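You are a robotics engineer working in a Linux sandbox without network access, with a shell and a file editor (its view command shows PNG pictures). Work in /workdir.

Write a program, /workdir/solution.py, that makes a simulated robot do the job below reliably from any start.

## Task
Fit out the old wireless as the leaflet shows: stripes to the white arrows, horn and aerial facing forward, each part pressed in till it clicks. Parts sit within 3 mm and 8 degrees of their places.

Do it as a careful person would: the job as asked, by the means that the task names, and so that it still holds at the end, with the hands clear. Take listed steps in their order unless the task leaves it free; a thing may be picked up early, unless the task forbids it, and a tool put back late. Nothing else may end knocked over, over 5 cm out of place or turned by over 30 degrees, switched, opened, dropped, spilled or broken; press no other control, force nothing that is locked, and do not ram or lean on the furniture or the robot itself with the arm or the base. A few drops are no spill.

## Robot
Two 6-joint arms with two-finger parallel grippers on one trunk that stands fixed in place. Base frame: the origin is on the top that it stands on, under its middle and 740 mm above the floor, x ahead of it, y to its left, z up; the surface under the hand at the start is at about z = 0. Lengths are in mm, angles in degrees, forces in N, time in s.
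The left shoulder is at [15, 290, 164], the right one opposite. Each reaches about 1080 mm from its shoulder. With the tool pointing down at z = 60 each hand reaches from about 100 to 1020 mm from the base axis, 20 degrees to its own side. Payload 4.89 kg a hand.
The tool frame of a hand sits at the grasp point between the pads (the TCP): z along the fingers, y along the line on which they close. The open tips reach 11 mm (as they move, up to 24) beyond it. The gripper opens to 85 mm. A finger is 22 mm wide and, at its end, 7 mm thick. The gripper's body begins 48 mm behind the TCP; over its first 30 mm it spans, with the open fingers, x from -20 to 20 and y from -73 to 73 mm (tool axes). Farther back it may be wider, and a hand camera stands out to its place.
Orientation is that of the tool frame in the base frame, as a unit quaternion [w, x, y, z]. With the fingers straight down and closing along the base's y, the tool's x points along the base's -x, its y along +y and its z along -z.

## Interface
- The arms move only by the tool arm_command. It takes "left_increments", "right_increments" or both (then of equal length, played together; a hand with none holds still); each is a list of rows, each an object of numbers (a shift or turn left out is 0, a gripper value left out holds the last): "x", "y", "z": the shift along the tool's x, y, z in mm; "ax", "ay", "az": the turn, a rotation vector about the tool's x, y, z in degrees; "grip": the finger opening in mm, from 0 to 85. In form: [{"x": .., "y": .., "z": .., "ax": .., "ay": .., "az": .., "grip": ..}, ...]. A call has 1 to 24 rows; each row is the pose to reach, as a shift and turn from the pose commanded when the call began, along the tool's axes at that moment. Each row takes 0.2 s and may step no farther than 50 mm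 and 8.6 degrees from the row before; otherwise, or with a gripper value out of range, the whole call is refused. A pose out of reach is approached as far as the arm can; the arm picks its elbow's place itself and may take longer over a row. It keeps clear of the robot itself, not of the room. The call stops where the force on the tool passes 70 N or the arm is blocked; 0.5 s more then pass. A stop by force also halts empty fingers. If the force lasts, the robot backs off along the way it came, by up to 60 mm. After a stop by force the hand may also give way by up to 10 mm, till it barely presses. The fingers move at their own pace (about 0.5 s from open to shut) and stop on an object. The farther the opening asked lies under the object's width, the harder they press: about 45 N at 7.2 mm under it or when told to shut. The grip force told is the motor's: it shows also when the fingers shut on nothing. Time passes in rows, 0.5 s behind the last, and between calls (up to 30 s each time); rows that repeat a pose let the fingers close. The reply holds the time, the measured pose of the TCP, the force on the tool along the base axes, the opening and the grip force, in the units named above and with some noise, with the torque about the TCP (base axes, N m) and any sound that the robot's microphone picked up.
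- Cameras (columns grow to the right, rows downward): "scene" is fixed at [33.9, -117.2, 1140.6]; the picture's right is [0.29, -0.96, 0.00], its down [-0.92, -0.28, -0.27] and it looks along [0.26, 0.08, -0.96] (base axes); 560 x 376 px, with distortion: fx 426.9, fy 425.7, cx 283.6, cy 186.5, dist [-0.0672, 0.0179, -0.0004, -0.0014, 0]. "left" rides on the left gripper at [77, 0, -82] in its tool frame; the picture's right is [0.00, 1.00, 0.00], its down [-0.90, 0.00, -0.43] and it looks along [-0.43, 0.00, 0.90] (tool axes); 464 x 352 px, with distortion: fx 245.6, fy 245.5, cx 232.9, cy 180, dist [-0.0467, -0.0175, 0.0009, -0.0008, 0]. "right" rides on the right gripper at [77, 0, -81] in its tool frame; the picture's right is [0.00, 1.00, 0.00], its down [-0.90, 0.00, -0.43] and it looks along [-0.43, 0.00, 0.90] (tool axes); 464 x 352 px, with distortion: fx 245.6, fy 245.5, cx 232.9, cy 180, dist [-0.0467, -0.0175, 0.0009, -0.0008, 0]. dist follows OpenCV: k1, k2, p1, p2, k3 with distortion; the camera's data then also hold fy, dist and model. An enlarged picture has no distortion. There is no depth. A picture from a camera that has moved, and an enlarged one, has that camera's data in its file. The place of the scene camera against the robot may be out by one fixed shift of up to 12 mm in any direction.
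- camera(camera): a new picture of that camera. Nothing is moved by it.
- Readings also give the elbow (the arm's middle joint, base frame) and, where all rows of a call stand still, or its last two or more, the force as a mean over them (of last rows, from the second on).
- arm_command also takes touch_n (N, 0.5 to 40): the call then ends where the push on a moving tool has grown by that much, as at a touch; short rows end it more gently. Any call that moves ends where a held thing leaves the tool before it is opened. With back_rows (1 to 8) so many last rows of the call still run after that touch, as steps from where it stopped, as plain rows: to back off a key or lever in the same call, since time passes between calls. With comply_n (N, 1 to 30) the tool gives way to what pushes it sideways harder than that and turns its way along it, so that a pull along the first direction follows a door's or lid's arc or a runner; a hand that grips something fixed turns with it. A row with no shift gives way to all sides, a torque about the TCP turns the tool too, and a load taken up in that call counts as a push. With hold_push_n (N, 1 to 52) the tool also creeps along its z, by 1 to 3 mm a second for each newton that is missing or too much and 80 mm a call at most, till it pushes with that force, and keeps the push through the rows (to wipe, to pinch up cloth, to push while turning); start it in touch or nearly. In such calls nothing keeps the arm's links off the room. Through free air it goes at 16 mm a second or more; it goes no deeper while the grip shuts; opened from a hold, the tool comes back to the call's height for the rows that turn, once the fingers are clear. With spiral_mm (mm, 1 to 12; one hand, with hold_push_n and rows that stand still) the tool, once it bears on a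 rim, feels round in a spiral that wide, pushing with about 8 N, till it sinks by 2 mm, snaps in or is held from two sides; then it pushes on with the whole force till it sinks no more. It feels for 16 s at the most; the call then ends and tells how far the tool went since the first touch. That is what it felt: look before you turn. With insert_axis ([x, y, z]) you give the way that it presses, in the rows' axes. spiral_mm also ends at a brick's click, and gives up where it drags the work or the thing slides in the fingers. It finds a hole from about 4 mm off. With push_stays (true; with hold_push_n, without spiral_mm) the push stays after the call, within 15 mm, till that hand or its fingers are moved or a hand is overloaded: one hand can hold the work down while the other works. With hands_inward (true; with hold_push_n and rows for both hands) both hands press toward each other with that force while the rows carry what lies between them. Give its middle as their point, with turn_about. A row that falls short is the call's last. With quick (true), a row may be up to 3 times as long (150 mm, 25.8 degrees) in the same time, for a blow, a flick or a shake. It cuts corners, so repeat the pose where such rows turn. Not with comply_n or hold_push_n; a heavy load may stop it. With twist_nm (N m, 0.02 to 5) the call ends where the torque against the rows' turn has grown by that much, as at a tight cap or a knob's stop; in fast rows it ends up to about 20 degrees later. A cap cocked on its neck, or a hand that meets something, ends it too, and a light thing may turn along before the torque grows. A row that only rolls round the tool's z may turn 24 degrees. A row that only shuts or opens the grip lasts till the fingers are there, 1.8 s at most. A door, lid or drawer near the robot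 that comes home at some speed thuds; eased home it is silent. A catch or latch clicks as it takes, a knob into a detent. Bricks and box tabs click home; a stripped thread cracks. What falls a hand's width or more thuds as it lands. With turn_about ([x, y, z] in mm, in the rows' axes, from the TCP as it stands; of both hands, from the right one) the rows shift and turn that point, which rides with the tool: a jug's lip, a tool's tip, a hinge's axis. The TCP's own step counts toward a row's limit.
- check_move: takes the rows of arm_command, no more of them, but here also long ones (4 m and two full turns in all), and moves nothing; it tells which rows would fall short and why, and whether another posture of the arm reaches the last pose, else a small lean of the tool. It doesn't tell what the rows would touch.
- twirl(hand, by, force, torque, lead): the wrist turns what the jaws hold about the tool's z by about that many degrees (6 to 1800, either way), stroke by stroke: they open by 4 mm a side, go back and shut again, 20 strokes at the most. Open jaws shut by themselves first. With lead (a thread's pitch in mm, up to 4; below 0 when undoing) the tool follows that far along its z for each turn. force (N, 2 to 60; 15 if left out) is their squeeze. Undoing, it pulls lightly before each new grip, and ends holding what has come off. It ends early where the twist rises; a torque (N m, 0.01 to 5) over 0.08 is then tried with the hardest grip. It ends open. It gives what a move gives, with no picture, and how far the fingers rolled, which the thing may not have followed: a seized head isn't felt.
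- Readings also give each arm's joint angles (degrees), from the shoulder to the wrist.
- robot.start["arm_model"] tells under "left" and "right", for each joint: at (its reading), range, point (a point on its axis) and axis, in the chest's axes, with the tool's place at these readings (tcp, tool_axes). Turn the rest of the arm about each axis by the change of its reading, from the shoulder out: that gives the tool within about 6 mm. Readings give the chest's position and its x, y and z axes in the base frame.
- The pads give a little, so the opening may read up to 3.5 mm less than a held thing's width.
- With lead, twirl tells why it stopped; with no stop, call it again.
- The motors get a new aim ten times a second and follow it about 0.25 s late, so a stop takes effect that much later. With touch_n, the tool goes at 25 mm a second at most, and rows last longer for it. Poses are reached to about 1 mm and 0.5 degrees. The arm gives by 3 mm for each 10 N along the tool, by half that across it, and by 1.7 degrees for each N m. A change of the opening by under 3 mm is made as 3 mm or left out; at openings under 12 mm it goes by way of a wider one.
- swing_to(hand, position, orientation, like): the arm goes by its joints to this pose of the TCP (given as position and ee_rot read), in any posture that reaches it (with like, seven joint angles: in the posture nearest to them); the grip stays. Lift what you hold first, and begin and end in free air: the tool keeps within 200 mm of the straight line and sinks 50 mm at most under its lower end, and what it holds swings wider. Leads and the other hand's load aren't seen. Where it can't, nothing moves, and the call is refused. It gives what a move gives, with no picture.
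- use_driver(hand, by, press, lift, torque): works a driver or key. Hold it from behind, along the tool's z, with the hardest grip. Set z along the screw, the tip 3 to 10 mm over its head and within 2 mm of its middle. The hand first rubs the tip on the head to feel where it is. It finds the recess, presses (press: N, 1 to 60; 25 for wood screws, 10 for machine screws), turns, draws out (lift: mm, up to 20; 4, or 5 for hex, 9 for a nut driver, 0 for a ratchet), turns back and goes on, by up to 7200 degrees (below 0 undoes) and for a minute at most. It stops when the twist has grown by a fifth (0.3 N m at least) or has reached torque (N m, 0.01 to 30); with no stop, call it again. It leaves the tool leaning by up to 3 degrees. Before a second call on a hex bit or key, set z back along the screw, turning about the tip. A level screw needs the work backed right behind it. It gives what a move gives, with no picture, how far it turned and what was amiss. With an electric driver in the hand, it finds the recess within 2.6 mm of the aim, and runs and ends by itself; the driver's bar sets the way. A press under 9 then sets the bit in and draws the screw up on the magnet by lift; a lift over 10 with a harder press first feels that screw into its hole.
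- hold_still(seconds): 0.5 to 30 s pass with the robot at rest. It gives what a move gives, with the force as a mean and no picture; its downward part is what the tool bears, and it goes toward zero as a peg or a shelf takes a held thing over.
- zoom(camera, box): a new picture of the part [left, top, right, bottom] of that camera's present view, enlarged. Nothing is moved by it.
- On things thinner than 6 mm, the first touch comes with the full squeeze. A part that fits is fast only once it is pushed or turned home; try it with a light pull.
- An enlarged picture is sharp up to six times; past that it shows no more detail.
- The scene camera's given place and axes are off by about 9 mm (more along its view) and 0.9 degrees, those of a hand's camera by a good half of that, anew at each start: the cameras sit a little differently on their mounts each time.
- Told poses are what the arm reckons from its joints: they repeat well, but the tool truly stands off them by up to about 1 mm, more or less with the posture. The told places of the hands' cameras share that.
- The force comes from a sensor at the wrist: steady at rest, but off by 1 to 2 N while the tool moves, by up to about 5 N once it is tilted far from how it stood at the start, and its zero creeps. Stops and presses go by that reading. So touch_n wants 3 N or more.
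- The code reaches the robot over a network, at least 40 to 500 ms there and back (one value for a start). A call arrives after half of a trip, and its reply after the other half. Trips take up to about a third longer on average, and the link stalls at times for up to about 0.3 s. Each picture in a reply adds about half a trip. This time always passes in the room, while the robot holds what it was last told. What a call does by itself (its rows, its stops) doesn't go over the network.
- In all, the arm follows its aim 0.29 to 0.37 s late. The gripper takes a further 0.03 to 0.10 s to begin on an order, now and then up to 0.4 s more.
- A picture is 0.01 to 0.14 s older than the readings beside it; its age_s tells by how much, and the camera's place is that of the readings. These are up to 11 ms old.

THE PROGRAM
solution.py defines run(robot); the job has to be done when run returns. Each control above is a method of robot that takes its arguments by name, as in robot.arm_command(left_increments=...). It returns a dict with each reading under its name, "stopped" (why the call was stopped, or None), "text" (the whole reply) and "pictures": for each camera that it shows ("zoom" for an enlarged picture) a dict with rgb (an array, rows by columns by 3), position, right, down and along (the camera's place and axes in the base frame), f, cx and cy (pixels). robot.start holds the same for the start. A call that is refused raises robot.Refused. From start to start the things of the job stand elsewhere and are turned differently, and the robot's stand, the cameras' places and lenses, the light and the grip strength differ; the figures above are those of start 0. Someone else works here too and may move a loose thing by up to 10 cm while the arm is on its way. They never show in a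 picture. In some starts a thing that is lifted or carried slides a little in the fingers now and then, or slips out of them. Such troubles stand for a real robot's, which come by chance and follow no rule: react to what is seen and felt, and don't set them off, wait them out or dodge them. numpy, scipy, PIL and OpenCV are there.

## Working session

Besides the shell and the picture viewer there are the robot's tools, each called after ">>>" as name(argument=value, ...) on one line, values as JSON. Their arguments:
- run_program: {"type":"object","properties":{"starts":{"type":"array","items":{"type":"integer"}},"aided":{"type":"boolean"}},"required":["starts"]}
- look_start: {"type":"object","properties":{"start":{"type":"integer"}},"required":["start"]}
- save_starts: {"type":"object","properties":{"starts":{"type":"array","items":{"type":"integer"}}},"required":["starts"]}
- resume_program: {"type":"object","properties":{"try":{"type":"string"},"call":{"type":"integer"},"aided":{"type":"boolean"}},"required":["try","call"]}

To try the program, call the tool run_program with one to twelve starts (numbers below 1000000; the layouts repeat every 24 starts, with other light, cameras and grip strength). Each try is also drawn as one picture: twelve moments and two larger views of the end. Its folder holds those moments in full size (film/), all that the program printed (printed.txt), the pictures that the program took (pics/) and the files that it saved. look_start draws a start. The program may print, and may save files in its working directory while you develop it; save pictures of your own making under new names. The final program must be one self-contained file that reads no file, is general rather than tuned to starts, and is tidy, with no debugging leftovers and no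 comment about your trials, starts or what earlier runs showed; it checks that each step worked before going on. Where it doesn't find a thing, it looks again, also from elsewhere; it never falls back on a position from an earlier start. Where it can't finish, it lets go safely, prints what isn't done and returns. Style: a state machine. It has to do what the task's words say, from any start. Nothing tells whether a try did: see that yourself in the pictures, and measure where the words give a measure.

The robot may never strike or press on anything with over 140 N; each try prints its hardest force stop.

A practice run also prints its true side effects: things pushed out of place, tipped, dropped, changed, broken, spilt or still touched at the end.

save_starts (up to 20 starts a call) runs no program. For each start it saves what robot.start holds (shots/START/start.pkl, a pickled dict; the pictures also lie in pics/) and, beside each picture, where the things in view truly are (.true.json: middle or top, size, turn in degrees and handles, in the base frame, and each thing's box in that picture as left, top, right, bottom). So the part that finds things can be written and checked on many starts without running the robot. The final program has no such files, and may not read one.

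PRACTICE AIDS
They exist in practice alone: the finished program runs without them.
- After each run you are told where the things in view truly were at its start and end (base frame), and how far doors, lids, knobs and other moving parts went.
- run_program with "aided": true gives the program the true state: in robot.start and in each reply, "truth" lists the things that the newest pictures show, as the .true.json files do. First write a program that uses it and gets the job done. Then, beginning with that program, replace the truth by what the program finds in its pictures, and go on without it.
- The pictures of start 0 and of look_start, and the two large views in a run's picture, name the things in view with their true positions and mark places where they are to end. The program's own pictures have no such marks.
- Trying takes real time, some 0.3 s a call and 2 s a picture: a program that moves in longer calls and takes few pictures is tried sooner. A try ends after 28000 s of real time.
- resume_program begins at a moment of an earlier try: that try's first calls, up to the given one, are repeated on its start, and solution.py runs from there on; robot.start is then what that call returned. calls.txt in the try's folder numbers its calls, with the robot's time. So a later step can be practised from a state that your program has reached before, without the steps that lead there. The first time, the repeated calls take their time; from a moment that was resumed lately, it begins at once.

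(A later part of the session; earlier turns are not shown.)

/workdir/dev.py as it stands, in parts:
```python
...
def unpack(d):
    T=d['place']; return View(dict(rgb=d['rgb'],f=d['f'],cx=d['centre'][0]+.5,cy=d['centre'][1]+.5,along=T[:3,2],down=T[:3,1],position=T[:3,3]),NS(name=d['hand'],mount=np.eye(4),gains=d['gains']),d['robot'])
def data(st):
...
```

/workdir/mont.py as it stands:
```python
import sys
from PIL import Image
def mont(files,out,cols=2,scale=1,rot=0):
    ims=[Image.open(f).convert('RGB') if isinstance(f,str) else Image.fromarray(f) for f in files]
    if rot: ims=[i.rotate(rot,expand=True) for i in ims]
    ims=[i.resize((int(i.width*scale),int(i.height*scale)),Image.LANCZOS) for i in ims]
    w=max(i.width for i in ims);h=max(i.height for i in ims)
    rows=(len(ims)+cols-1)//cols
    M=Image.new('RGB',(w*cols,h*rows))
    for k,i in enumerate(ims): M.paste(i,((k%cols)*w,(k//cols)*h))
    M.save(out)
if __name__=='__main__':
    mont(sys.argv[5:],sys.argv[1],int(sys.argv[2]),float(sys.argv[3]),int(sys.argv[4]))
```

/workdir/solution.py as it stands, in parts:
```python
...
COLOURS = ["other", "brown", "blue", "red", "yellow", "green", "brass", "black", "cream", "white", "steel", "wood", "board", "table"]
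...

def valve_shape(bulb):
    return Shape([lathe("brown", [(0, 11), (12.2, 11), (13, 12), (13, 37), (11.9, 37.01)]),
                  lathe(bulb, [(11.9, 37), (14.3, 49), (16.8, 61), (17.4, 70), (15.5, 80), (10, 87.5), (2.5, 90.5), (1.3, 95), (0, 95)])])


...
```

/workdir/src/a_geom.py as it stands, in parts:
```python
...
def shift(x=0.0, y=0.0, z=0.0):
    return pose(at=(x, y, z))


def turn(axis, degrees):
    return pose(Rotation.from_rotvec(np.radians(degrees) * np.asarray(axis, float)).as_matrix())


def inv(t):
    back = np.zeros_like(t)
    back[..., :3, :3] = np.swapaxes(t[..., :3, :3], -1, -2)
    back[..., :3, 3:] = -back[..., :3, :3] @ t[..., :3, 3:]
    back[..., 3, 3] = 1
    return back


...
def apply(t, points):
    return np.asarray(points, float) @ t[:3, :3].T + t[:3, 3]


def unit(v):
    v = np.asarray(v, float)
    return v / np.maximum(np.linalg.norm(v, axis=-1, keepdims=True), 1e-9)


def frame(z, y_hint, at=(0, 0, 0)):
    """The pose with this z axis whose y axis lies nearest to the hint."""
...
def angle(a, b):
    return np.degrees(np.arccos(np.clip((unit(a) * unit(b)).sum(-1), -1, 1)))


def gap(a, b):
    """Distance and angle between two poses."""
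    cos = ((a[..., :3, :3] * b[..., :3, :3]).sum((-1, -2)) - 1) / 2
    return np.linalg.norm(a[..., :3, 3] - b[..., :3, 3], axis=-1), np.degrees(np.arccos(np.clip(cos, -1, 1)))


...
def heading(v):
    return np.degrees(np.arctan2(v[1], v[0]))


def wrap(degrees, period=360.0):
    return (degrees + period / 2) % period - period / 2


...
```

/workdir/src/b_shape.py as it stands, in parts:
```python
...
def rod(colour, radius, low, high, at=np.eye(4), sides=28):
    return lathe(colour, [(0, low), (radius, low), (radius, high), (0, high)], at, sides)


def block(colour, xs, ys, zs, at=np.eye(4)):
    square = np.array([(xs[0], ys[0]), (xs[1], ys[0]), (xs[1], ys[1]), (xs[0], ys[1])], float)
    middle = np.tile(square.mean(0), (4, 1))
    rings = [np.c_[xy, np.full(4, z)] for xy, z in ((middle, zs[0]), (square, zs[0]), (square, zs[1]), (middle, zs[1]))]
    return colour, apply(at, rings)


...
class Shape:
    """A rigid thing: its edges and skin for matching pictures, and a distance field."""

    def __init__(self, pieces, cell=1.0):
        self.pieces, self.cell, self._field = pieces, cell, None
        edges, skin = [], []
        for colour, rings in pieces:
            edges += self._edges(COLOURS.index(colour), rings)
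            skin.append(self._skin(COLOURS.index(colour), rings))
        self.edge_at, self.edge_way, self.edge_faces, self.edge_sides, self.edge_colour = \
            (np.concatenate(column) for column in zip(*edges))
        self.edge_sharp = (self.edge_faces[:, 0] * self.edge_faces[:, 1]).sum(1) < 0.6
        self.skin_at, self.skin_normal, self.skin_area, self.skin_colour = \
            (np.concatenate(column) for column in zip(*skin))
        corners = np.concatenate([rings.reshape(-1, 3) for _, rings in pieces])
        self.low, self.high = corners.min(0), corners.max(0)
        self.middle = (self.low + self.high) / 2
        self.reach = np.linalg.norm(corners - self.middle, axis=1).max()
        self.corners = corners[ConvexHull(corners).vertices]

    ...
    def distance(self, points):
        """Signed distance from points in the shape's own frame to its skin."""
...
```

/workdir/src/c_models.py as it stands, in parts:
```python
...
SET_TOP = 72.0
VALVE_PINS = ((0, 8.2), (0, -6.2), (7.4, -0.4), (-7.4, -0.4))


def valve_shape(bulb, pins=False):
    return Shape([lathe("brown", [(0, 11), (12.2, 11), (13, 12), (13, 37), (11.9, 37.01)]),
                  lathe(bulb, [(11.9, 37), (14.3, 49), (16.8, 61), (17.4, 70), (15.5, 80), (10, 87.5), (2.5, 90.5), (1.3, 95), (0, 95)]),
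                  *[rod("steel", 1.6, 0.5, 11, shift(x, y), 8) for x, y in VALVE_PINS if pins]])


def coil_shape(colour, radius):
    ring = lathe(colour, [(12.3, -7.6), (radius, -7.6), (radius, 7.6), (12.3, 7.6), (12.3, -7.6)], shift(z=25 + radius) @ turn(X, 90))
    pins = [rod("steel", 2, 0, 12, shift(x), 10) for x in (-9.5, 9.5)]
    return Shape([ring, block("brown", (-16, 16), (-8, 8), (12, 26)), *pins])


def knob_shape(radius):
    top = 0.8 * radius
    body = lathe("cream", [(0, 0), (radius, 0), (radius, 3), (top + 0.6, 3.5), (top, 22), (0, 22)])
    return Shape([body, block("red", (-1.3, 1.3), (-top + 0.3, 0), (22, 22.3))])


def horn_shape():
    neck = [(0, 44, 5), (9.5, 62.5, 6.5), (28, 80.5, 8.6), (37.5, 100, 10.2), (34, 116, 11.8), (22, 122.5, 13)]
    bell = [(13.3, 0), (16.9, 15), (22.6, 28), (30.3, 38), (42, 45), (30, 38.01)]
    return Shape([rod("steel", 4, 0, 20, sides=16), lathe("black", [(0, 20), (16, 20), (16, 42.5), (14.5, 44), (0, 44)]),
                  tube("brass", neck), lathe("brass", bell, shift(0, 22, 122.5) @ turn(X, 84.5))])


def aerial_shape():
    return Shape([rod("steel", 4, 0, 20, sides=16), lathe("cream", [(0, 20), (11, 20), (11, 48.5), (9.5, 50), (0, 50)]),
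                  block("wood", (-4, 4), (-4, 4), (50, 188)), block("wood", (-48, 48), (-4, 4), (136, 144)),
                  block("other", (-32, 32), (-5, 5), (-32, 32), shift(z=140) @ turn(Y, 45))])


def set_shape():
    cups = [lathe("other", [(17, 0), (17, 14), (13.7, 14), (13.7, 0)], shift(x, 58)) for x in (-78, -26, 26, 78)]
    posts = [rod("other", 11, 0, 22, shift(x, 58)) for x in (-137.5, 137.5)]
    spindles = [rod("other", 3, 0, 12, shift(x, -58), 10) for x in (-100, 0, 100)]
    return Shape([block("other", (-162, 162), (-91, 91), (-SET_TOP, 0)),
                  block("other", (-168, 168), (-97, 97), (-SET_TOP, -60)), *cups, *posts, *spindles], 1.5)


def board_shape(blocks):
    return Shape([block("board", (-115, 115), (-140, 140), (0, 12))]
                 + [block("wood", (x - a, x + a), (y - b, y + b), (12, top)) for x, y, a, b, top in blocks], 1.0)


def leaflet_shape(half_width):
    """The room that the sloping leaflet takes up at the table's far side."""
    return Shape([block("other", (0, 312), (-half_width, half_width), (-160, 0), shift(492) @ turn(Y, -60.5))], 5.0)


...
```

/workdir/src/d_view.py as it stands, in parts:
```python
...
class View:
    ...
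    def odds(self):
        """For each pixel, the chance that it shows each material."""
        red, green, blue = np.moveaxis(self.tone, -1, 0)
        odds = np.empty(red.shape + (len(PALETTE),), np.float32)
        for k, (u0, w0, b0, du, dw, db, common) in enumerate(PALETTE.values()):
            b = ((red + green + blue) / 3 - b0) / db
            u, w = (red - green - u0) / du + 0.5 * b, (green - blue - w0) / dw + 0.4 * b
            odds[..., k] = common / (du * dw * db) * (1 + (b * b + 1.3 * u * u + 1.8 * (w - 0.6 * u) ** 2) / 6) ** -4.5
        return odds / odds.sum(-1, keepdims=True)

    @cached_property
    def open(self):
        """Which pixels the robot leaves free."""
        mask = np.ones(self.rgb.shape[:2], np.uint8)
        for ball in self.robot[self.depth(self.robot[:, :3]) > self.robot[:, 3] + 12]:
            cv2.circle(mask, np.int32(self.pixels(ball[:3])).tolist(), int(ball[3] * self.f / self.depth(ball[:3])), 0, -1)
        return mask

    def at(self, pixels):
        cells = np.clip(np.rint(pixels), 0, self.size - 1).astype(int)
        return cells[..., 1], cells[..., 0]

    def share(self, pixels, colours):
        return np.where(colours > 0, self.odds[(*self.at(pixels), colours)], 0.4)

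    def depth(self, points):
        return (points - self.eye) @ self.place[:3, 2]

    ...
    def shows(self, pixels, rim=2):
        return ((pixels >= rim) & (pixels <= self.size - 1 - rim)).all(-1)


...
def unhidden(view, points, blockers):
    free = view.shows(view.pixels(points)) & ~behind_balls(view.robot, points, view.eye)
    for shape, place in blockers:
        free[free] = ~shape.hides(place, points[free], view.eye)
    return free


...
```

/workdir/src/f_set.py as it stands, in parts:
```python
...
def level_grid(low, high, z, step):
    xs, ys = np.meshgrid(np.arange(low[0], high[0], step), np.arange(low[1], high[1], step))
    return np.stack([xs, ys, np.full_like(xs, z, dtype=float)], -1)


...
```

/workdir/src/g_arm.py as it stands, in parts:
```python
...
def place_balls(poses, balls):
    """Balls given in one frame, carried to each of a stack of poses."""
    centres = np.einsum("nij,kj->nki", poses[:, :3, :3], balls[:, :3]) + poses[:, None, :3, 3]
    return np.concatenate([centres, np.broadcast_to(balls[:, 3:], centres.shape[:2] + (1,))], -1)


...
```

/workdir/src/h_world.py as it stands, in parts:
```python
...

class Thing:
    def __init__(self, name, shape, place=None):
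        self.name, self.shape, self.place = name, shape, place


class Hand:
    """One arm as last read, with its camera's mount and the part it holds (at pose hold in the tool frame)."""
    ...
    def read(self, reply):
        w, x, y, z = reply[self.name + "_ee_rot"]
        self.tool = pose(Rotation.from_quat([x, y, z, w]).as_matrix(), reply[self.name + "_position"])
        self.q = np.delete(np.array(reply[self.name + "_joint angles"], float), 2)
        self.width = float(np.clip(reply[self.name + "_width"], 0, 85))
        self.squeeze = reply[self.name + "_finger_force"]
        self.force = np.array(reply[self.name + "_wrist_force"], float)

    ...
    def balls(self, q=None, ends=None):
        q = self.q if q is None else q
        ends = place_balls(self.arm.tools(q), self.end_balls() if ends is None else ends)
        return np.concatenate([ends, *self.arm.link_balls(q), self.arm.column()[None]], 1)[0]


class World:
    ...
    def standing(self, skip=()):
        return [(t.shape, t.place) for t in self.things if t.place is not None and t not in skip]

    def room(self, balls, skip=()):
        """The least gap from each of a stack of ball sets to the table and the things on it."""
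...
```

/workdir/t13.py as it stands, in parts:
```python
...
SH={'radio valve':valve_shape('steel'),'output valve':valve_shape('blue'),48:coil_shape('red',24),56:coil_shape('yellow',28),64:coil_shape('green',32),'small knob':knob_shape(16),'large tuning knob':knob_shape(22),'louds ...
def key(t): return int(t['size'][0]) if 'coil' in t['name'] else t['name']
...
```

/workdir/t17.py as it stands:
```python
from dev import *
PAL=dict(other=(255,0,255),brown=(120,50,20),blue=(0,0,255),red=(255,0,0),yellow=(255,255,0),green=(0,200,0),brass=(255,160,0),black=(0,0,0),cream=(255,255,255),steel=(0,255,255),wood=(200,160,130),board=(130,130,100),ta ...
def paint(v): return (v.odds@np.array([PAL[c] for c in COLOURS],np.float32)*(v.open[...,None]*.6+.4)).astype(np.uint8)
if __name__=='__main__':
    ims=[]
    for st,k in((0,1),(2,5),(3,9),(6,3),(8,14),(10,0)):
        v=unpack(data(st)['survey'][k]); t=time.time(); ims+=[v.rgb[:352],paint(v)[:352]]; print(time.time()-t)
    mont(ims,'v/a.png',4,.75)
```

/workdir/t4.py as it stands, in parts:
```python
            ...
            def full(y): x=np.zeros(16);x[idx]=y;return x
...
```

View /workdir/v/a.png

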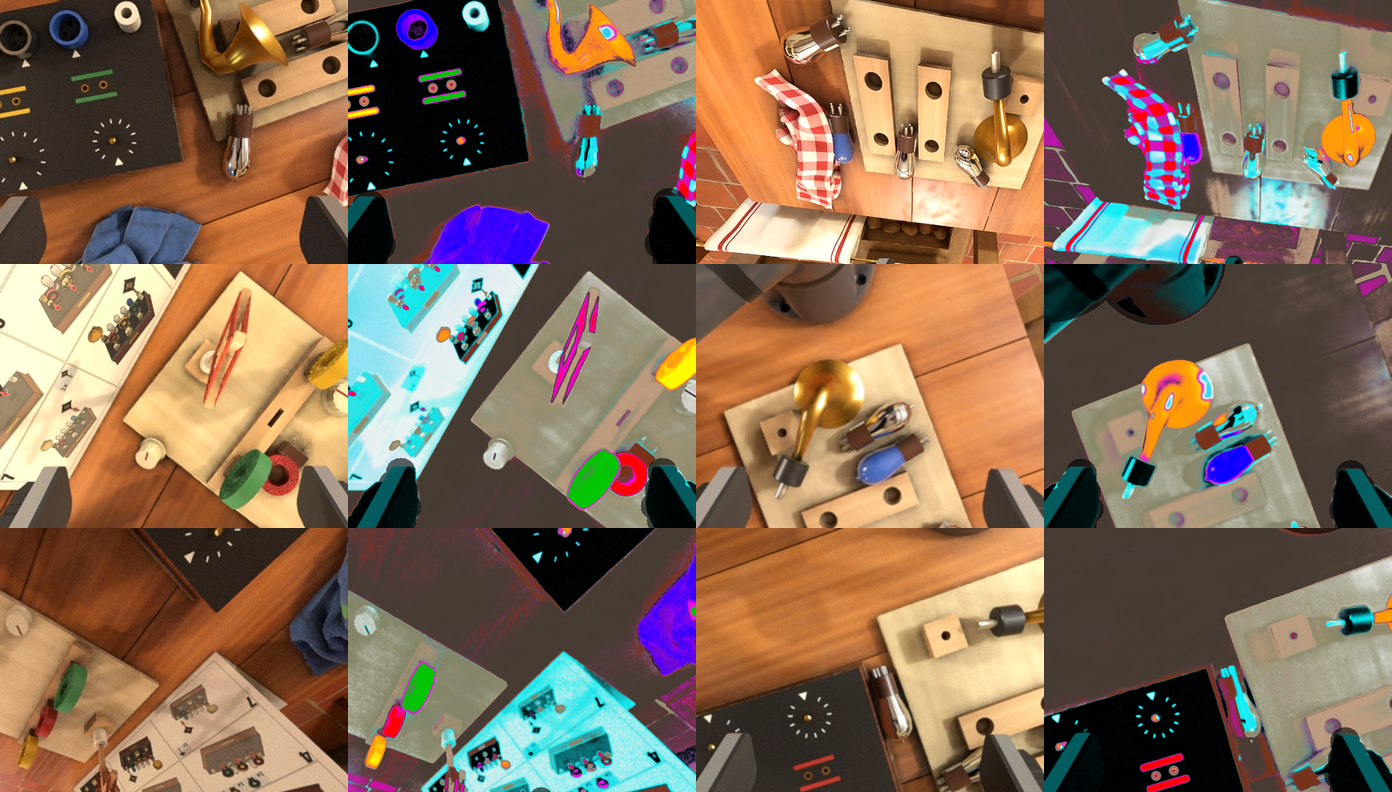

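```bash
cd /workdir
python - <<'E'
p='src/d_view.py'; s=open(p).read()
s=s.replace('''        return odds / odds.sum(-1, keepdims=True)
''','''        odds /= odds.sum(-1, keepdims=True)
        # Thin red lines on a pale ground blur into it, and show only against their surroundings.
        redness = red - green
        ground = cv2.medianBlur(np.uint8(np.clip(redness * 200 + 100, 0, 255)), 13) / 200 - 0.5
        streak = np.clip((redness - ground - 0.1) / 0.15, 0, 1) * (ground < 0.12) * (redness > 1.3 * (green - blue)) * (cv2.blur(green, (13, 13)) > 4.8)
        odds[..., COLOURS.index("red")] = np.maximum(odds[..., COLOURS.index("red")], streak)
        return odds
''')
open(p,'w').write(s)
p='src/h_world.py'; s=open(p).read()
s=s.replace('''class Thing:
    def __init__(self, name, shape, place=None):
        self.name, self.shape, self.place = name, shape, place


''','')
open(p,'w').write(s)
E
cat > src/c_parts.py <<'E'


class Thing:
    """Something on the table. It is looked for by its key, a patch of one colour (colour, middle, radius),
    and rests with one of the directions ups of its own frame pointing up."""

    def __init__(self, name, shape, place=None, key=None, ups=(Z,)):
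        self.name, self.shape, self.place, self.key, self.ups = name, shape, place, key, ups

    @property
    def middle(self):
        return apply(self.place, self.shape.middle)


class Site:
    """Where a part may be gripped: across its axis if it is round, else along it; a firm site can press the part home."""

    def __init__(self, at, axis, width, round=True, firm=True, cost=0.0):
        self.at, self.axis, self.width, self.round, self.firm, self.cost = np.array(at, float), unit(axis), width, round, firm, cost


class Part(Thing):
    """A part with its seats in the set's frame, the length of its way into them and its grip sites."""

    def __init__(self, kind, name, shape, key, ups, seats, plunge, sites):
        super().__init__(name, shape, None, key, ups)
        self.kind, self.seats, self.plunge, self.sites = kind, seats, plunge, sites
        self.balls, self.seat = shape.balls(), None


def list_parts():
    """The parts in the leaflet's order."""
    def valve(name, shape, key, xs):
        sites = [Site((0, 0, 68), Z, 34.6), Site((0, 0, 24), Z, 26, firm=False)]
        return Part("valve", name, shape, key, (X, Z), [shift(x, 58, -11) for x in xs], 25, sites)

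    def coil(colour, radius, x):
        centre = (0, 0, 25 + radius)
        sites = [Site(centre, Y, 15.2, round=False), Site(centre, Y, 2 * radius, cost=0.3)]
        return Part("coil", colour + " coil", coil_shape(colour, radius), (colour, centre, 0.8 * radius), (Y, Z, X),
                    [shift(x, 0, -12) @ turn(Z, a) for a in (0, 180)], 12, sites)

    def knob(name, radius, xs):
        return Part("knob", name, knob_shape(radius), ("red", (0, -0.4 * radius, 22), 4), (Z,),
                    [shift(x, -58, 0.5) for x in xs], 11.5, [Site((0, 0, 14), Z, 1.62 * radius)])

    chrome = valve_shape("steel")
    horn_sites = [Site((0, 0, 32), Z, 32), Site((0, 30, 84), (0, 0.55, 0.83), 18, firm=False), Site((0, 37, 104), Z, 21, firm=False)]
    aerial_sites = [Site((0, 0, 170), Y, 8, round=False), Site((0, 0, 36), Z, 22, cost=0.5)]
    return [*(valve("radio valve", chrome, ("brown", (0, 0, 24), 11), (-26, -78, 26)) for _ in range(3)),
            valve("output valve", valve_shape("blue"), ("blue", (0, 0, 66), 15), (78,)),
            coil("red", 24, -90), coil("yellow", 28, 0), coil("green", 32, 90),
            knob("large knob", 22, (0,)), knob("small knob", 16, (-100, 100)), knob("small knob", 16, (-100, 100)),
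            Part("horn", "horn", horn_shape(), ("black", (0, 0, 32), 13), (Y, X, -X, Z, X + Y, Y - X), [shift(-137.5, 58, 2)], 20, horn_sites),
            Part("aerial", "aerial", aerial_shape(), ("red", (0, 0, 140), 36), (Z, Y),
                 [shift(137.5, 58, 2) @ turn(Z, a) for a in (0, 180)], 20, aerial_sites)]


def list_boards():
    layouts = {"valve board": [(0, 25, 65, 20, 26), (0, 100, 65, 20, 26), (50, -85, 20, 20, 36)],
               "coil board": [(0, 0, 115, 14, 26), (0, 100, 20, 20, 36)]}
    return [Thing(name, board_shape(blocks)) for name, blocks in layouts.items()]
E
cat > src/e_find.py <<'E'


# ---------------------------------------------------------------- finding things

def gather(views, grid, response):
    """The mean, over the views that see each grid point, of a response computed from each view."""
    total, count = np.zeros(grid.shape[:-1], np.float32), np.full(grid.shape[:-1], 0.5, np.float32)
    for view in views:
        pixels = view.pixels(grid)
        seen = view.shows(pixels)
        cells = view.at(pixels[seen])
        total[seen] += response(view)[cells] * view.open[cells]
        count[seen] += view.open[cells]
    return total / count


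def spot_keys(views, key, low, high):
    """Points within a box where the views agree on a patch of the key's colour and size, best first."""
    colour, _, radius = key
    step = 3.0 if radius < 8 else 5.0
    grid = np.stack([level_grid(low, high, z, step) for z in np.arange(low[2], high[2], 2 * step)]).astype(np.float32)

    def response(view):
        size, odds = radius * view.f / (view.eye[2] - 40), np.ascontiguousarray(view.odds[..., COLOURS.index(colour)])
        return cv2.GaussianBlur(odds, (0, 0), 0.6 * size) - 0.8 * cv2.blur(odds, (int(6 * size) | 1,) * 2)

    score = gather(views, grid, response)
    peaks = (score == ndimage.maximum_filter(score, (7, *[int(2.2 * max(radius, 8) / step) | 1] * 2))) & (score > 0.04)
    return grid[peaks][np.argsort(-score[peaks])].astype(float)


def cover(shape, places, views, count=110):
    """For each of a stack of places, how well the views show the shape's colours there, from 0 to 1."""
    i = np.arange(len(shape.skin_at))[::max(1, len(shape.skin_at) // count)]
    points = np.einsum("nij,kj->nki", places[:, :3, :3], shape.skin_at[i]) + places[:, None, :3, 3]
    normals = np.einsum("nij,kj->nki", places[:, :3, :3], shape.skin_normal[i])
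    found, whole = 0.0, 1e-6
    for view in views:
        pixels = view.pixels(points)
        weight = np.maximum((unit(view.eye - points) * normals).sum(-1), 0) ** 2 * shape.skin_area[i]
        seen = view.shows(pixels) * view.open[view.at(pixels)]
        found += (weight * np.where(seen, np.minimum(view.share(pixels, shape.skin_colour[i]) / 0.6, 1), 0.25)).sum(1)
        whole += weight.sum(1)
    return found / whole - np.maximum(-points[..., 2].min(1) - 3, 0) / 30


def guess_places(thing, spot, views, dice):
    """A few places of the thing, with its key near the spot, that match the views' colours best."""
    _, key_at, radius = thing.key
    turns = np.array([turn(Z, yaw) @ inv(frame(up, X + 2 * Y + 3 * Z)) for up in thing.ups for yaw in range(0, 360, 15)])
    places, rows = shift(*spot) @ turns, np.arange(len(turns))
    for spread in (1.0, 0.7, 0.4, 0.2):
        jitter = dice.normal(0, spread, (len(places), 14, 6)) * ([0.35 * radius + 2] * 3 + [0.14] * 3)
        jitter[:, 0] = 0
        tries = np.repeat(places[:, None], 14, 1)
        tries[..., :3, :3] = Rotation.from_rotvec(jitter[..., 3:].reshape(-1, 3)).as_matrix().reshape(-1, 14, 3, 3) @ tries[..., :3, :3]
        tries[..., :3, 3] += jitter[..., :3]
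        scores = cover(thing.shape, tries.reshape(-1, 4, 4) @ shift(*-np.array(key_at)), views).reshape(-1, 14)
        best = np.argsort(-scores.max(1))[:max(8, len(places) // 3)]
        places, scores = tries[best, scores[best].argmax(1)], scores[best].max(1)
    chosen = []
    for place, score in zip(places @ shift(*-np.array(key_at)), scores):
        if score > max(0.25, scores[0] - 0.2) and all(gap(place, other)[1] > 25 for other in chosen):
            chosen.append(place)
    return chosen[:4]
E
cat > t18.py <<'E'
from dev import *
from t13 import key,SH
LAB=pickle.load(open('labels.pkl','rb'))
NM={'radio valve':'radio valve','output valve':'output valve',48:'red coil',56:'yellow coil',64:'green coil','small knob':'small knob','large tuning knob':'large knob','loudspeaker horn':'horn','frame aerial':'aerial'}
if __name__=='__main__':
  P={p.name:p for p in list_parts()}
  for st in map(int,sys.argv[1:]):
    D=data(st); V=[unpack(v) for v in D['survey']]; S={}; o=[]
    for (t,vs),(T,q) in zip(D['close'],LAB[st]):
        p=P[NM[key(t)]]
        if p.key not in S: S[p.key]=spot_keys(V,p.key,(110,-560,10),(700,580,60 if p.kind=='knob' else 170))
        d=np.linalg.norm(S[p.key]-apply(T,p.key[1]),axis=1); k=d.argmin(); o.append(f"{p.name[:3]}{p.name[-2]} #{k}/{len(d)} {d[k]:.0f}")
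    print(st,' | '.join(o))
E
time python t18.py 0 1 2 3 4 5 6 8 10 11
```

```text
0 yeli #0/8 13 | laro #89/127 3 | aera #4/8 71 | smao #82/127 2 | grei #0/5 2 | smao #68/127 1 | redi #0/27 14 | radv #0/289 6 | horr #0/236 3 | outv #0/33 3 | radv #5/289 6 | radv #1/289 7
1 yeli #0/3 13 | redi #0/32 13 | aera #6/9 178 | laro #58/140 2 | grei #0/4 8 | smao #61/140 2 | smao #66/140 2 | horr #0/322 3 | radv #0/378 8 | radv #79/378 17 | outv #0/32 3 | radv #5/378 3
2 yeli #0/4 10 | laro #71/183 10 | redi #0/27 8 | aera #5/9 18 | smao #58/183 1 | grei #0/2 8 | smao #60/183 2 | radv #3/244 8 | horr #0/228 6 | outv #0/26 10 | radv #0/244 7 | radv #9/244 8
3 yeli #0/10 14 | laro #91/198 6 | aera #6/8 106 | redi #0/31 15 | smao #88/198 2 | grei #0/5 5 | smao #174/198 3 | radv #1/225 4 | radv #0/225 6 | horr #5/234 13 | radv #54/225 11 | outv #0/36 4
4 laro #157/167 2 | yeli #0/4 12 | smao #49/167 2 | aera #9/14 67 | grei #0/3 7 | redi #0/27 11 | smao #147/167 3 | radv #2/267 7 | horr #0/202 8 | radv #0/267 8 | radv #1/267 5 | outv #0/41 7
5 laro #73/130 2 | yeli #0/8 14 | smao #59/130 1 | aera #5/8 160 | grei #0/6 8 | redi #0/18 12 | smao #68/130 0 | outv #0/43 3 | horr #0/264 4 | radv #95/361 15 | radv #2/361 5 | radv #0/361 6
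6 laro #133/163 4 | yeli #0/6 12 | redi #0/23 14 | aera #12/14 104 | grei #0/3 18 | smao #114/163 1 | smao #134/163 6 | radv #3/334 9 | horr #0/308 5 | radv #4/334 6 | outv #0/45 4 | radv #5/334 7
8 yeli #0/6 12 | laro #55/117 1 | redi #0/17 6 | aera #5/8 67 | smao #56/117 1 | grei #0/4 8 | smao #57/117 1 | radv #2/404 9 | outv #0/40 6 | horr #23/306 8 | radv #1/404 8 | radv #0/404 15
10 laro #83/172 2 | yeli #0/4 22 | smao #67/172 0 | redi #0/25 7 | aera #0/13 132 | grei #0/2 18 | smao #131/172 2 | radv #21/291 6 | outv #0/37 3 | radv #0/291 5 | horr #3/313 6 | radv #2/291 5
11 yeli #0/4 12 | laro #38/185 2 | redi #1/23 13 | smao #44/185 1 | aera #0/9 223 | grei #0/2 7 | smao #43/185 1 | outv #0/33 9 | radv #0/329 6 | radv #4/329 5 | radv #122/329 20 | horr #0/284 6
real	0m48.286s
user	0m47.341s
sys	0m1.127s
```

```bash
cd /workdir; python - <<'E'
p='src/c_models.py'; s=open(p).read()
s=s.replace('''                  block("other", (-32, 32), (-5, 5), (-32, 32), shift(z=140) @ turn(Y, 45))])''','''                  *[block("red", (-26, 26), (-5, 5), (19.5, 32), shift(z=140) @ turn(Y, a)) for a in (45, 135, 225, 315)]])''')
s=s.replace('''(1.3, 95), (0, 95)]),
                  *[rod("steel", 1.6, 0.5, 11, shift(x, y), 8) for x, y in VALVE_PINS if pins]])''','''(1.3, 95), (0, 95)]),
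                  rod("other", 8.5, 0, 11, sides=12)], unseen=1)''').replace("def valve_shape(bulb, pins=False):","def valve_shape(bulb):")
s=s.replace("VALVE_PINS = ((0, 8.2), (0, -6.2), (7.4, -0.4), (-7.4, -0.4))\n","")
open(p,'w').write(s)
p='src/b_shape.py'; s=open(p).read()
s=s.replace('''and a distance field."""

    def __init__(self, pieces, cell=1.0):''','''and a distance field.

    The last few pieces, as many as unseen, only take up room."""

    def __init__(self, pieces, cell=1.0, unseen=0):''')
s=s.replace("        for colour, rings in pieces:\n            edges +=","        for colour, rings in pieces[:len(pieces) - unseen]:\n            edges +=")
open(p,'w').write(s)
p='src/c_parts.py'; s=open(p).read()
a=s.index("def list_boards")
s=s[:a]+'''def list_boards():
    """The two boards, each with the holes (kind of part, place of its foot) in which parts may stand."""
    valves = Thing("valve board", board_shape([(0, 25, 65, 20, 26), (0, 100, 65, 20, 26), (50, -85, 20, 20, 36)]))
    valves.holes = [("valve", (x, y, 15.5)) for x in (-40, 40) for y in (25, 100)] + [("horn", (50, -85, 16))]
    coils = Thing("coil board", board_shape([(0, 0, 115, 14, 26), (0, 100, 20, 20, 36)]))
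    coils.holes = [("coil", (x, 0, 14)) for x in (-75, 0, 75)] + [("aerial", (0, 100, 16))]
    return [valves, coils]
'''
open(p,'w').write(s)
p='src/e_find.py'; s=open(p).read()
s=s.replace("- 0.8 * cv2.blur(odds","- (2.5 if radius < 8 else 0.8) * cv2.blur(odds")
a=s.index("def guess_places")
s=s[:a]+'''def improve(thing, places, views, dice, spreads):
    """Random search from a stack of places for the best cover; gives the better ones with their scores."""
    _, key_at, radius = thing.key
    places = places @ shift(*key_at)
    for spread in spreads:
        jitter = dice.normal(0, spread, (len(places), 12, 6)) * ([0.35 * radius + 2] * 3 + [0.14] * 3)
        jitter[:, 0] = 0
        tries = np.repeat(places[:, None], 12, 1)
        tries[..., :3, :3] = Rotation.from_rotvec(jitter[..., 3:].reshape(-1, 3)).as_matrix().reshape(-1, 12, 3, 3) @ tries[..., :3, :3]
        tries[..., :3, 3] += jitter[..., :3]
        scores = cover(thing.shape, tries.reshape(-1, 4, 4) @ shift(*-np.array(key_at)), views).reshape(-1, 12)
        best = np.argsort(-scores.max(1))[:10]
        places, scores = tries[best, scores[best].argmax(1)], scores[best].max(1)
    return places @ shift(*-np.array(key_at)), scores


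def showing(views, point, count=4):
    """The views that show a point best."""
    def rating(view):
        pixel = view.pixels(point)
        return (np.minimum(pixel, view.size - pixel).min() * view.depth(point) / view.f) * view.open[view.at(pixel)]

    return [view for view in sorted(views, key=rating, reverse=True)[:count] if rating(view) > 3]


def match(part, place, views, blockers, reaches, **options):
    """Fits a part to the views; gives its place and how sure that is, from 0 to 1."""
    options.setdefault("sway", (12, 12, 12, 15, 15, 0.01 if part.kind == "valve" else 15))
    place, edges = fit(part.shape, place, views, blockers, reaches, **options)
    return place, edges * np.sqrt(max(agreement(part.shape, place, views, blockers), 0))


def agreement(shape, place, views, blockers):
    """How well the views show each of the shape's colours where it faces them; the worst colour counts most."""
    points, normals = apply(place, shape.skin_at), shape.skin_normal @ place[:3, :3].T
    found, whole = np.zeros(len(COLOURS)), np.zeros(len(COLOURS))
    for view in views:
        facing = (unit(view.eye - points) * normals).sum(1)
        i = np.flatnonzero(facing > 0.3)
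        i = i[unhidden(view, points[i], [(shape, place), *blockers])]
        weight, share = facing[i] ** 3 * shape.skin_area[i], view.share(view.pixels(points[i]), shape.skin_colour[i])
        found += np.bincount(shape.skin_colour[i], weight * np.minimum(share / 0.4, 1), len(COLOURS))
        whole += np.bincount(shape.skin_colour[i], weight, len(COLOURS))
    weight = np.minimum(whole, 40 * len(views))
    return np.exp(weight @ np.log(found / (whole + 1e-6) + 0.02) / weight.sum()) if weight.sum() else 0.0


def search(part, views, world, low=(110, -570), high=(720, 590), top=60.0):
    """The likely places of a part like this one in a region, with how sure each is, best first."""
    others, yaws = world.standing([part]), np.array([turn(Z, yaw) for yaw in range(0, 360, 15)])
    turns = np.concatenate([yaws @ inv(frame(up, X + 2 * Y + 3 * Z)) for up in part.ups]) @ shift(*-np.array(part.key[1]))
    spots = spot_keys(views, part.key, (*low, 12), (*high, top + part.shape.reach))
    for shape, place in others:
        spots = spots[shape.distance(apply(inv(place), spots)) > -2]
    starts = [shift(*spot) @ turns for spot in spots[:30]]
    starts += [board.place @ shift(*foot) @ yaws for board in world.things if board.place is not None for kind, foot in board.holes
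               if kind == part.kind and ((apply(board.place, foot)[:2] > low) & (apply(board.place, foot)[:2] < high)).all()]
    leads = []
    for places in starts:
        near = showing(views, apply(places[0], part.key[1]))
        if near:
            places, scores = improve(part, places[np.argsort(-cover(part.shape, places, near))[:20]], near, world.dice, (1.0,))
            leads.append((scores[0], places, near))
    found = []
    for _, places, near in sorted(leads, key=lambda lead: -lead[0])[:9]:
        places, scores = improve(part, places, near, world.dice, (0.8, 0.5, 0.3, 0.15))
        distinct = [p for k, p in enumerate(places) if scores[k] > max(0.3, scores[0] - 0.15) and (gap(places[:k], p)[1] > 30).all()]
        fits = [match(part, p, near, others, (7, 4, 2.5)) for p in distinct[:3]]
        found += sorted(fits, key=lambda f: -f[1])[:1]
    return sorted(found, key=lambda f: -f[1])


def search_boards(views, boards, world):
    """Places the boards where the views show their pale rectangles."""
    grid = level_grid((0, -700), (640, 700), 12, 5.0)
    pale = gather(views, grid, lambda view: view.odds[..., [COLOURS.index(c) for c in ("board", "wood", "cream")]].sum(-1)) * (grid[..., 0] < 540)
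    cells, scores = level_grid((-200, -200), (201, 201), 0, 5.0), []
    for yaw in range(0, 180, 4):
        beyond = (np.abs(apply(turn(Z, -yaw), cells))[..., :2] - (115, 140)).max(-1)
        scores.append(cv2.filter2D(pale, -1, np.float32((beyond < 0) - 1.5 * ((beyond > 0) & (beyond < 18))), borderType=cv2.BORDER_CONSTANT))
    scores, fits = np.array(scores), []
    for _ in boards:
        k, row, column = np.unravel_index(scores.argmax(), scores.shape)
        at = grid[row, column] * (1, 1, 0)
        scores[:, np.linalg.norm(grid - at, axis=-1) < 230] = -np.inf
        near = [view for view in views if view.shows(view.pixels(at), -150)]
        fits.append([max((fit(board.shape, shift(*at) @ turn(Z, 4 * k + half), near, world.standing(boards), (14, 7, 3), (30, 30, 0.1, 0.02, 0.02, 10))
                          for half in (0, 180)), key=lambda f: f[1]) for board in boards])
    if fits[0][0][1] + fits[1][1][1] < fits[0][1][1] + fits[1][0][1]:
        fits.reverse()
    for k, board in enumerate(boards):
        board.place = fits[k][k][0] if fits[k][k][1] > 0.3 else None
'''
open(p,'w').write(s)
p='src/c_parts.py'; s=open(p).read()
s=s.replace("self.name, self.shape, self.place, self.key, self.ups = name, shape, place, key, ups","self.name, self.shape, self.place, self.key, self.ups = name, shape, place, key, ups\n        self.holes = []")
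open(p,'w').write(s)
E
cat > t19.py <<'E'
from dev import *
from t13 import key
from t18 import NM,LAB
def test(st):
    D=data(st); V=[unpack(v) for v in D['survey']]; W=World(); B=list_boards(); P=list_parts(); o=[]
    W.things=[Thing('set',set_shape(),D['set']),Thing('leaflet',leaflet_shape(245),shift(y=[t for t in D['truth'] if t['name']=='leaflet'][0]['centre'][1]))]+B+P
    t0=time.time(); search_boards(V,B,W)
    for b in B:
        t=[t for t in D['truth'] if t['name']==b.name][0]; o.append(f"{b.name[0]}b "+('none' if b.place is None else f"{np.linalg.norm(b.place[:2,3]-t['centre'][:2]):.1f} {wrap(heading(b.place[:,0])-t['yaw']):.1f}"))
    done=set()
    for p in sorted(P,key=lambda p:('horn','aerial','coil','valve','knob').index(p.kind)-.5*(p.name=='output valve')):
        if p.name in done: continue
        done.add(p.name); F=search(p,V,W); tr=[(T,t) for (t,vs),(T,q) in zip(D['close'],LAB[st]) if NM[key(t)]==p.name]
        same=[x for x in P if x.name==p.name]; r=[]; kept=[]
        for T,q in F:
            c=apply(T,p.shape.middle)
            if any(np.linalg.norm(c-k)<20 for k in kept): continue
            kept.append(c); d=[np.linalg.norm(c-t['centre']) for _,t in tr]; k=np.argmin(d); a=angle(T[:3,2],tr[k][0][:3,2]) if p.kind!='knob' else gap(T,tr[k][0])[1]
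            if len(kept)<=len(same): same[len(kept)-1].place=T
            if len(kept)<=len(same)+1: r.append(f"{q:.2f}"+(f"({d[k]:.0f},{a:.0f})" if d[k]<25 else 'X'))
        o.append(p.name[:3]+' '+' '.join(r))
    return f"{st} {time.time()-t0:.0f}s "+' | '.join(o)
if __name__=='__main__':
    from multiprocessing import Pool
    for r in Pool(2).imap(test,list(map(int,sys.argv[1:]))): print(r,flush=True)
E
export OMP_NUM_THREADS=1 OPENBLAS_NUM_THREADS=1; time python t19.py 0 1 2 3 4 5 6 7 8 10 11
```

```text
0 17s vb 0.6 -0.4 | cb 1.1 -0.1 | hor 0.47X 0.32X | aer 0.55(2,0) 0.28X | red 0.80(2,1) 0.43X | yel 0.62(1,2) 0.22X | gre 0.55(1,1) 0.18X | out 0.72(9,0) 0.37X | rad 0.65(3,5) 0.58(15,7) 0.50(13,12) 0.38X | lar 0.33X 0.33X | sma 0.74(1,2) 0.63(1,2) 0.47X
1 14s vb 0.4 0.0 | cb 1.2 0.4 | hor 0.71(4,0) 0.20X | aer 0.16X 0.13X | red 0.51X 0.43X | yel  | gre  | out 0.77(2,0) 0.41X | rad 0.69(3,2) 0.61(3,13) 0.42X 0.40X | lar 0.71(5,2) 0.42X | sma 0.57(8,18)
2 17s vb 0.9 0.2 | cb 0.1 0.0 | hor 0.81(1,0) 0.25X | aer 0.56(1,0) 0.22X | red 0.72(0,1) 0.31X | yel 0.45(9,12) | gre 0.59(2,0) 0.16(23,3) | out 0.73(2,3) 0.48X | rad 0.67(1,4) 0.67(3,4) 0.63(2,5) 0.35X | lar 0.42(2,43) 0.40X | sma 0.72(0,4) 0.64(1,2) 0.37X
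3 17s vb 1.8 -0.4 | cb 0.7 0.2 | hor 0.71(3,4) 0.24X | aer 0.24(2,1) 0.19X | red 0.70(2,1) 0.39X | yel 0.56(1,4) 0.25X | gre 0.58(1,1) | out 0.41X 0.30X | rad 0.57(6,3) 0.54(3,2) 0.44(25,106) 0.40X | lar 0.68(1,1) 0.31X | sma 0.67(2,3) 0.46X 0.27X
4 16s vb 0.8 -0.3 | cb 1.0 0.5 | hor 0.71(2,5) 0.45X | aer 0.49(1,0) 0.28X | red 0.82(2,0) 0.61X | yel 0.38(1,2) | gre 0.43(2,1) | out 0.85(1,0) 0.42X | rad 0.71(1,4) 0.69(1,3) 0.66(1,6) 0.34X | lar 0.39X 0.34X | sma 0.77(1,3) 0.18X 0.00X
5 17s vb 0.1 -0.3 | cb 1.3 0.3 | hor 0.77(2,1) 0.32X | aer 0.14X | red 0.58(5,22) 0.25X | yel 0.52(2,13) 0.18X | gre 0.61(2,0) 0.19X | out 0.80(2,1) 0.44X | rad 0.65(8,1) 0.38X 0.30X 0.27X | lar 0.72(1,2) 0.37X | sma 0.76(1,2) 0.74(1,1) 0.51X
6 17s vb 0.5 0.1 | cb 0.4 -0.2 | hor 0.68(4,1) 0.15X | aer 0.28(5,2) 0.20X | red 0.54(2,7) 0.48X | yel 0.37(5,26) 0.17(18,101) | gre 0.65(2,0) | out 0.80(1,1) 0.43X | rad 0.65(2,6) 0.50X 0.38X 0.27X | lar 0.34X 0.28X | sma 0.30X 0.22X 0.00X
7 18s vb 0.7 -0.3 | cb 0.5 0.0 | hor 0.80(3,1) 0.13X | aer 0.28X 0.23X | red 0.49(4,17) 0.47X | yel 0.27X | gre 0.70(2,0) | out 0.42X 0.42X | rad 0.69(1,5) 0.65(1,10) 0.65(2,25) 0.35X | lar 0.43X 0.00X | sma 0.40X 0.31X 0.00X
8 19s vb 0.6 0.3 | cb 1.3 -0.0 | hor 0.53(16,5) 0.34X | aer 0.47(2,0) 0.12X | red 0.69(1,1) 0.27X | yel 0.54(3,14) | gre 0.58(1,0) 0.34X | out 0.43X 0.39X | rad 0.48X 0.45X 0.40X 0.35X | lar 0.72(1,2) 0.37X | sma 0.74(1,2) 0.71(2,3) 0.26X
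10 19s vb 0.4 -0.1 | cb 0.5 -0.0 | hor 0.78(2,0) 0.35X | aer 0.54(0,0) 0.30X | red 0.71(1,1) 0.33X | yel 0.58(1,2) 0.06X | gre 0.57(5,17) 0.30(24,105) | out 0.44X 0.42X | rad 0.75(1,3) 0.68(2,2) 0.37X 0.32X | lar 0.52(3,24) 0.26X | sma 0.72(1,3) 0.02X 0.00X
11 20s vb 0.4 -0.0 | cb 0.0 -0.1 | hor 0.82(2,0) 0.46X | aer 0.53(1,0) 0.21X | red 0.81(1,1) 0.60X | yel 0.43(0,0) 0.10(24,18) | gre 0.53(2,1) 0.15X | out 0.85(1,1) 0.48X | rad 0.70(2,2) 0.64(1,7) 0.44X 0.34X | lar 0.83(1,1) 0.38X | sma 0.77(1,1) 0.73(1,1) 0.65X
real	1m44.050s
user	3m6.913s
sys	0m4.600s
```

```bash
cd /workdir; ls src; cat > t20.py <<'E'
from dev import *
from t13 import key
from t18 import NM,LAB
from t17 import paint
P={p.name:p for p in list_parts()}; ims=[]
for a in sys.argv[1:]:
    st,nm,k=a.split(':'); st=int(st); D=data(st); V=[unpack(v) for v in D['survey']]
    T,t=[(T,t) for (t,vs),(T,q) in zip(D['close'],LAB[st]) if NM[key(t)].startswith(nm)][int(k)]; p=P[NM[key(t)]]
    c=apply(T,p.key[1]); near=showing(V,c); T2,q=match(p,T,near,[],(4,2.5)) if near else (T,0)
    print(a,t['centre'],len(near),'cover',cover(p.shape,T[None],near) if near else 0,'match',round(q,2),'agree',round(agreement(p.shape,T,near,[]),2),np.round(gap(T,T2),1))
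    for v in (near+near+near)[:3]:
        u=v.pixels(apply(T,p.shape.middle)); r=(p.shape.reach+15)*v.f/v.depth(c); M=np.float32([[75/r,0,75-u[0]*75/r],[0,75/r,75-u[1]*75/r]])
        ims.append(cv2.warpAffine(v.rgb,M,(150,150)))
mont(ims,'v/a.png',9)
E
python t20.py 0:horn:0 0:large:0 1:aer:0 1:red:0 1:yel:0 1:gre:0 3:out:0 4:large:0 6:small:0 6:small:1 7:small:0 8:out:0 8:rad:0 8:rad:1 10:out:0
```

```text
a_geom.py
b_shape.py
c_models.py
c_parts.py
d_view.py
e_find.py
e_fit.py
f_set.py
g_arm.py
h_world.py
i_rig.py
j_calib.py
0:horn:0 [345.0, 306.0, 34.0] 4 cover [0.35] match 0.73 agree 0.77 [3.7 1.2]
0:large:0 [181.0, -324.0, 20.0] 4 cover [0.24] match 0.45 agree 0.38 [1.2 0.5]
1:aer:0 [420.0, -361.0, 110.0] 4 cover [0.25] match 0.0 agree 0.0 [0. 0.]
1:red:0 [251.0, -370.0, 20.0] 4 cover [0.25] match 0.0 agree 0.0 [0. 0.]
1:yel:0 [317.0, -431.0, 55.0] 4 cover [0.25] match 0.0 agree 0.0 [0. 0.]
1:gre:0 [323.0, -281.0, 58.0] 4 cover [0.25] match 0.0 agree 0.0 [0. 0.]
3:out:0 [261.0, 462.0, 27.0] 4 cover [0.37] match 0.76 agree 0.79 [14.5  3.1]
4:large:0 [188.0, -326.0, 20.0] 4 cover [0.63] match 0.6 agree 0.63 [1.3 1. ]
6:small:0 [273.0, -173.0, 23.0] 3 cover [0.41] match 0.62 agree 0.66 [0.8 0.9]
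6:small:1 [209.0, -164.0, 23.0] 2 cover [0.28] match 0.48 agree 0.45 [1.  2.6]
7:small:0 [200.0, -182.0, 23.0] 4 cover [0.51] match 0.68 agree 0.74 [1.3 3.5]
8:out:0 [441.0, 240.0, 41.0] 4 cover [0.53] match 0.83 agree 0.86 [1.8 0.6]
8:rad:0 [616.0, 188.0, 16.0] 4 cover [0.31] match 0.64 agree 0.74 [2.1 0.3]
8:rad:1 [284.0, 309.0, 27.0] 4 cover [0.35] match 0.62 agree 0.74 [9.3 2.3]
10:out:0 [534.0, 283.0, 16.0] 4 cover [0.71] match 0.85 agree 0.89 [1.6 0.9]
```

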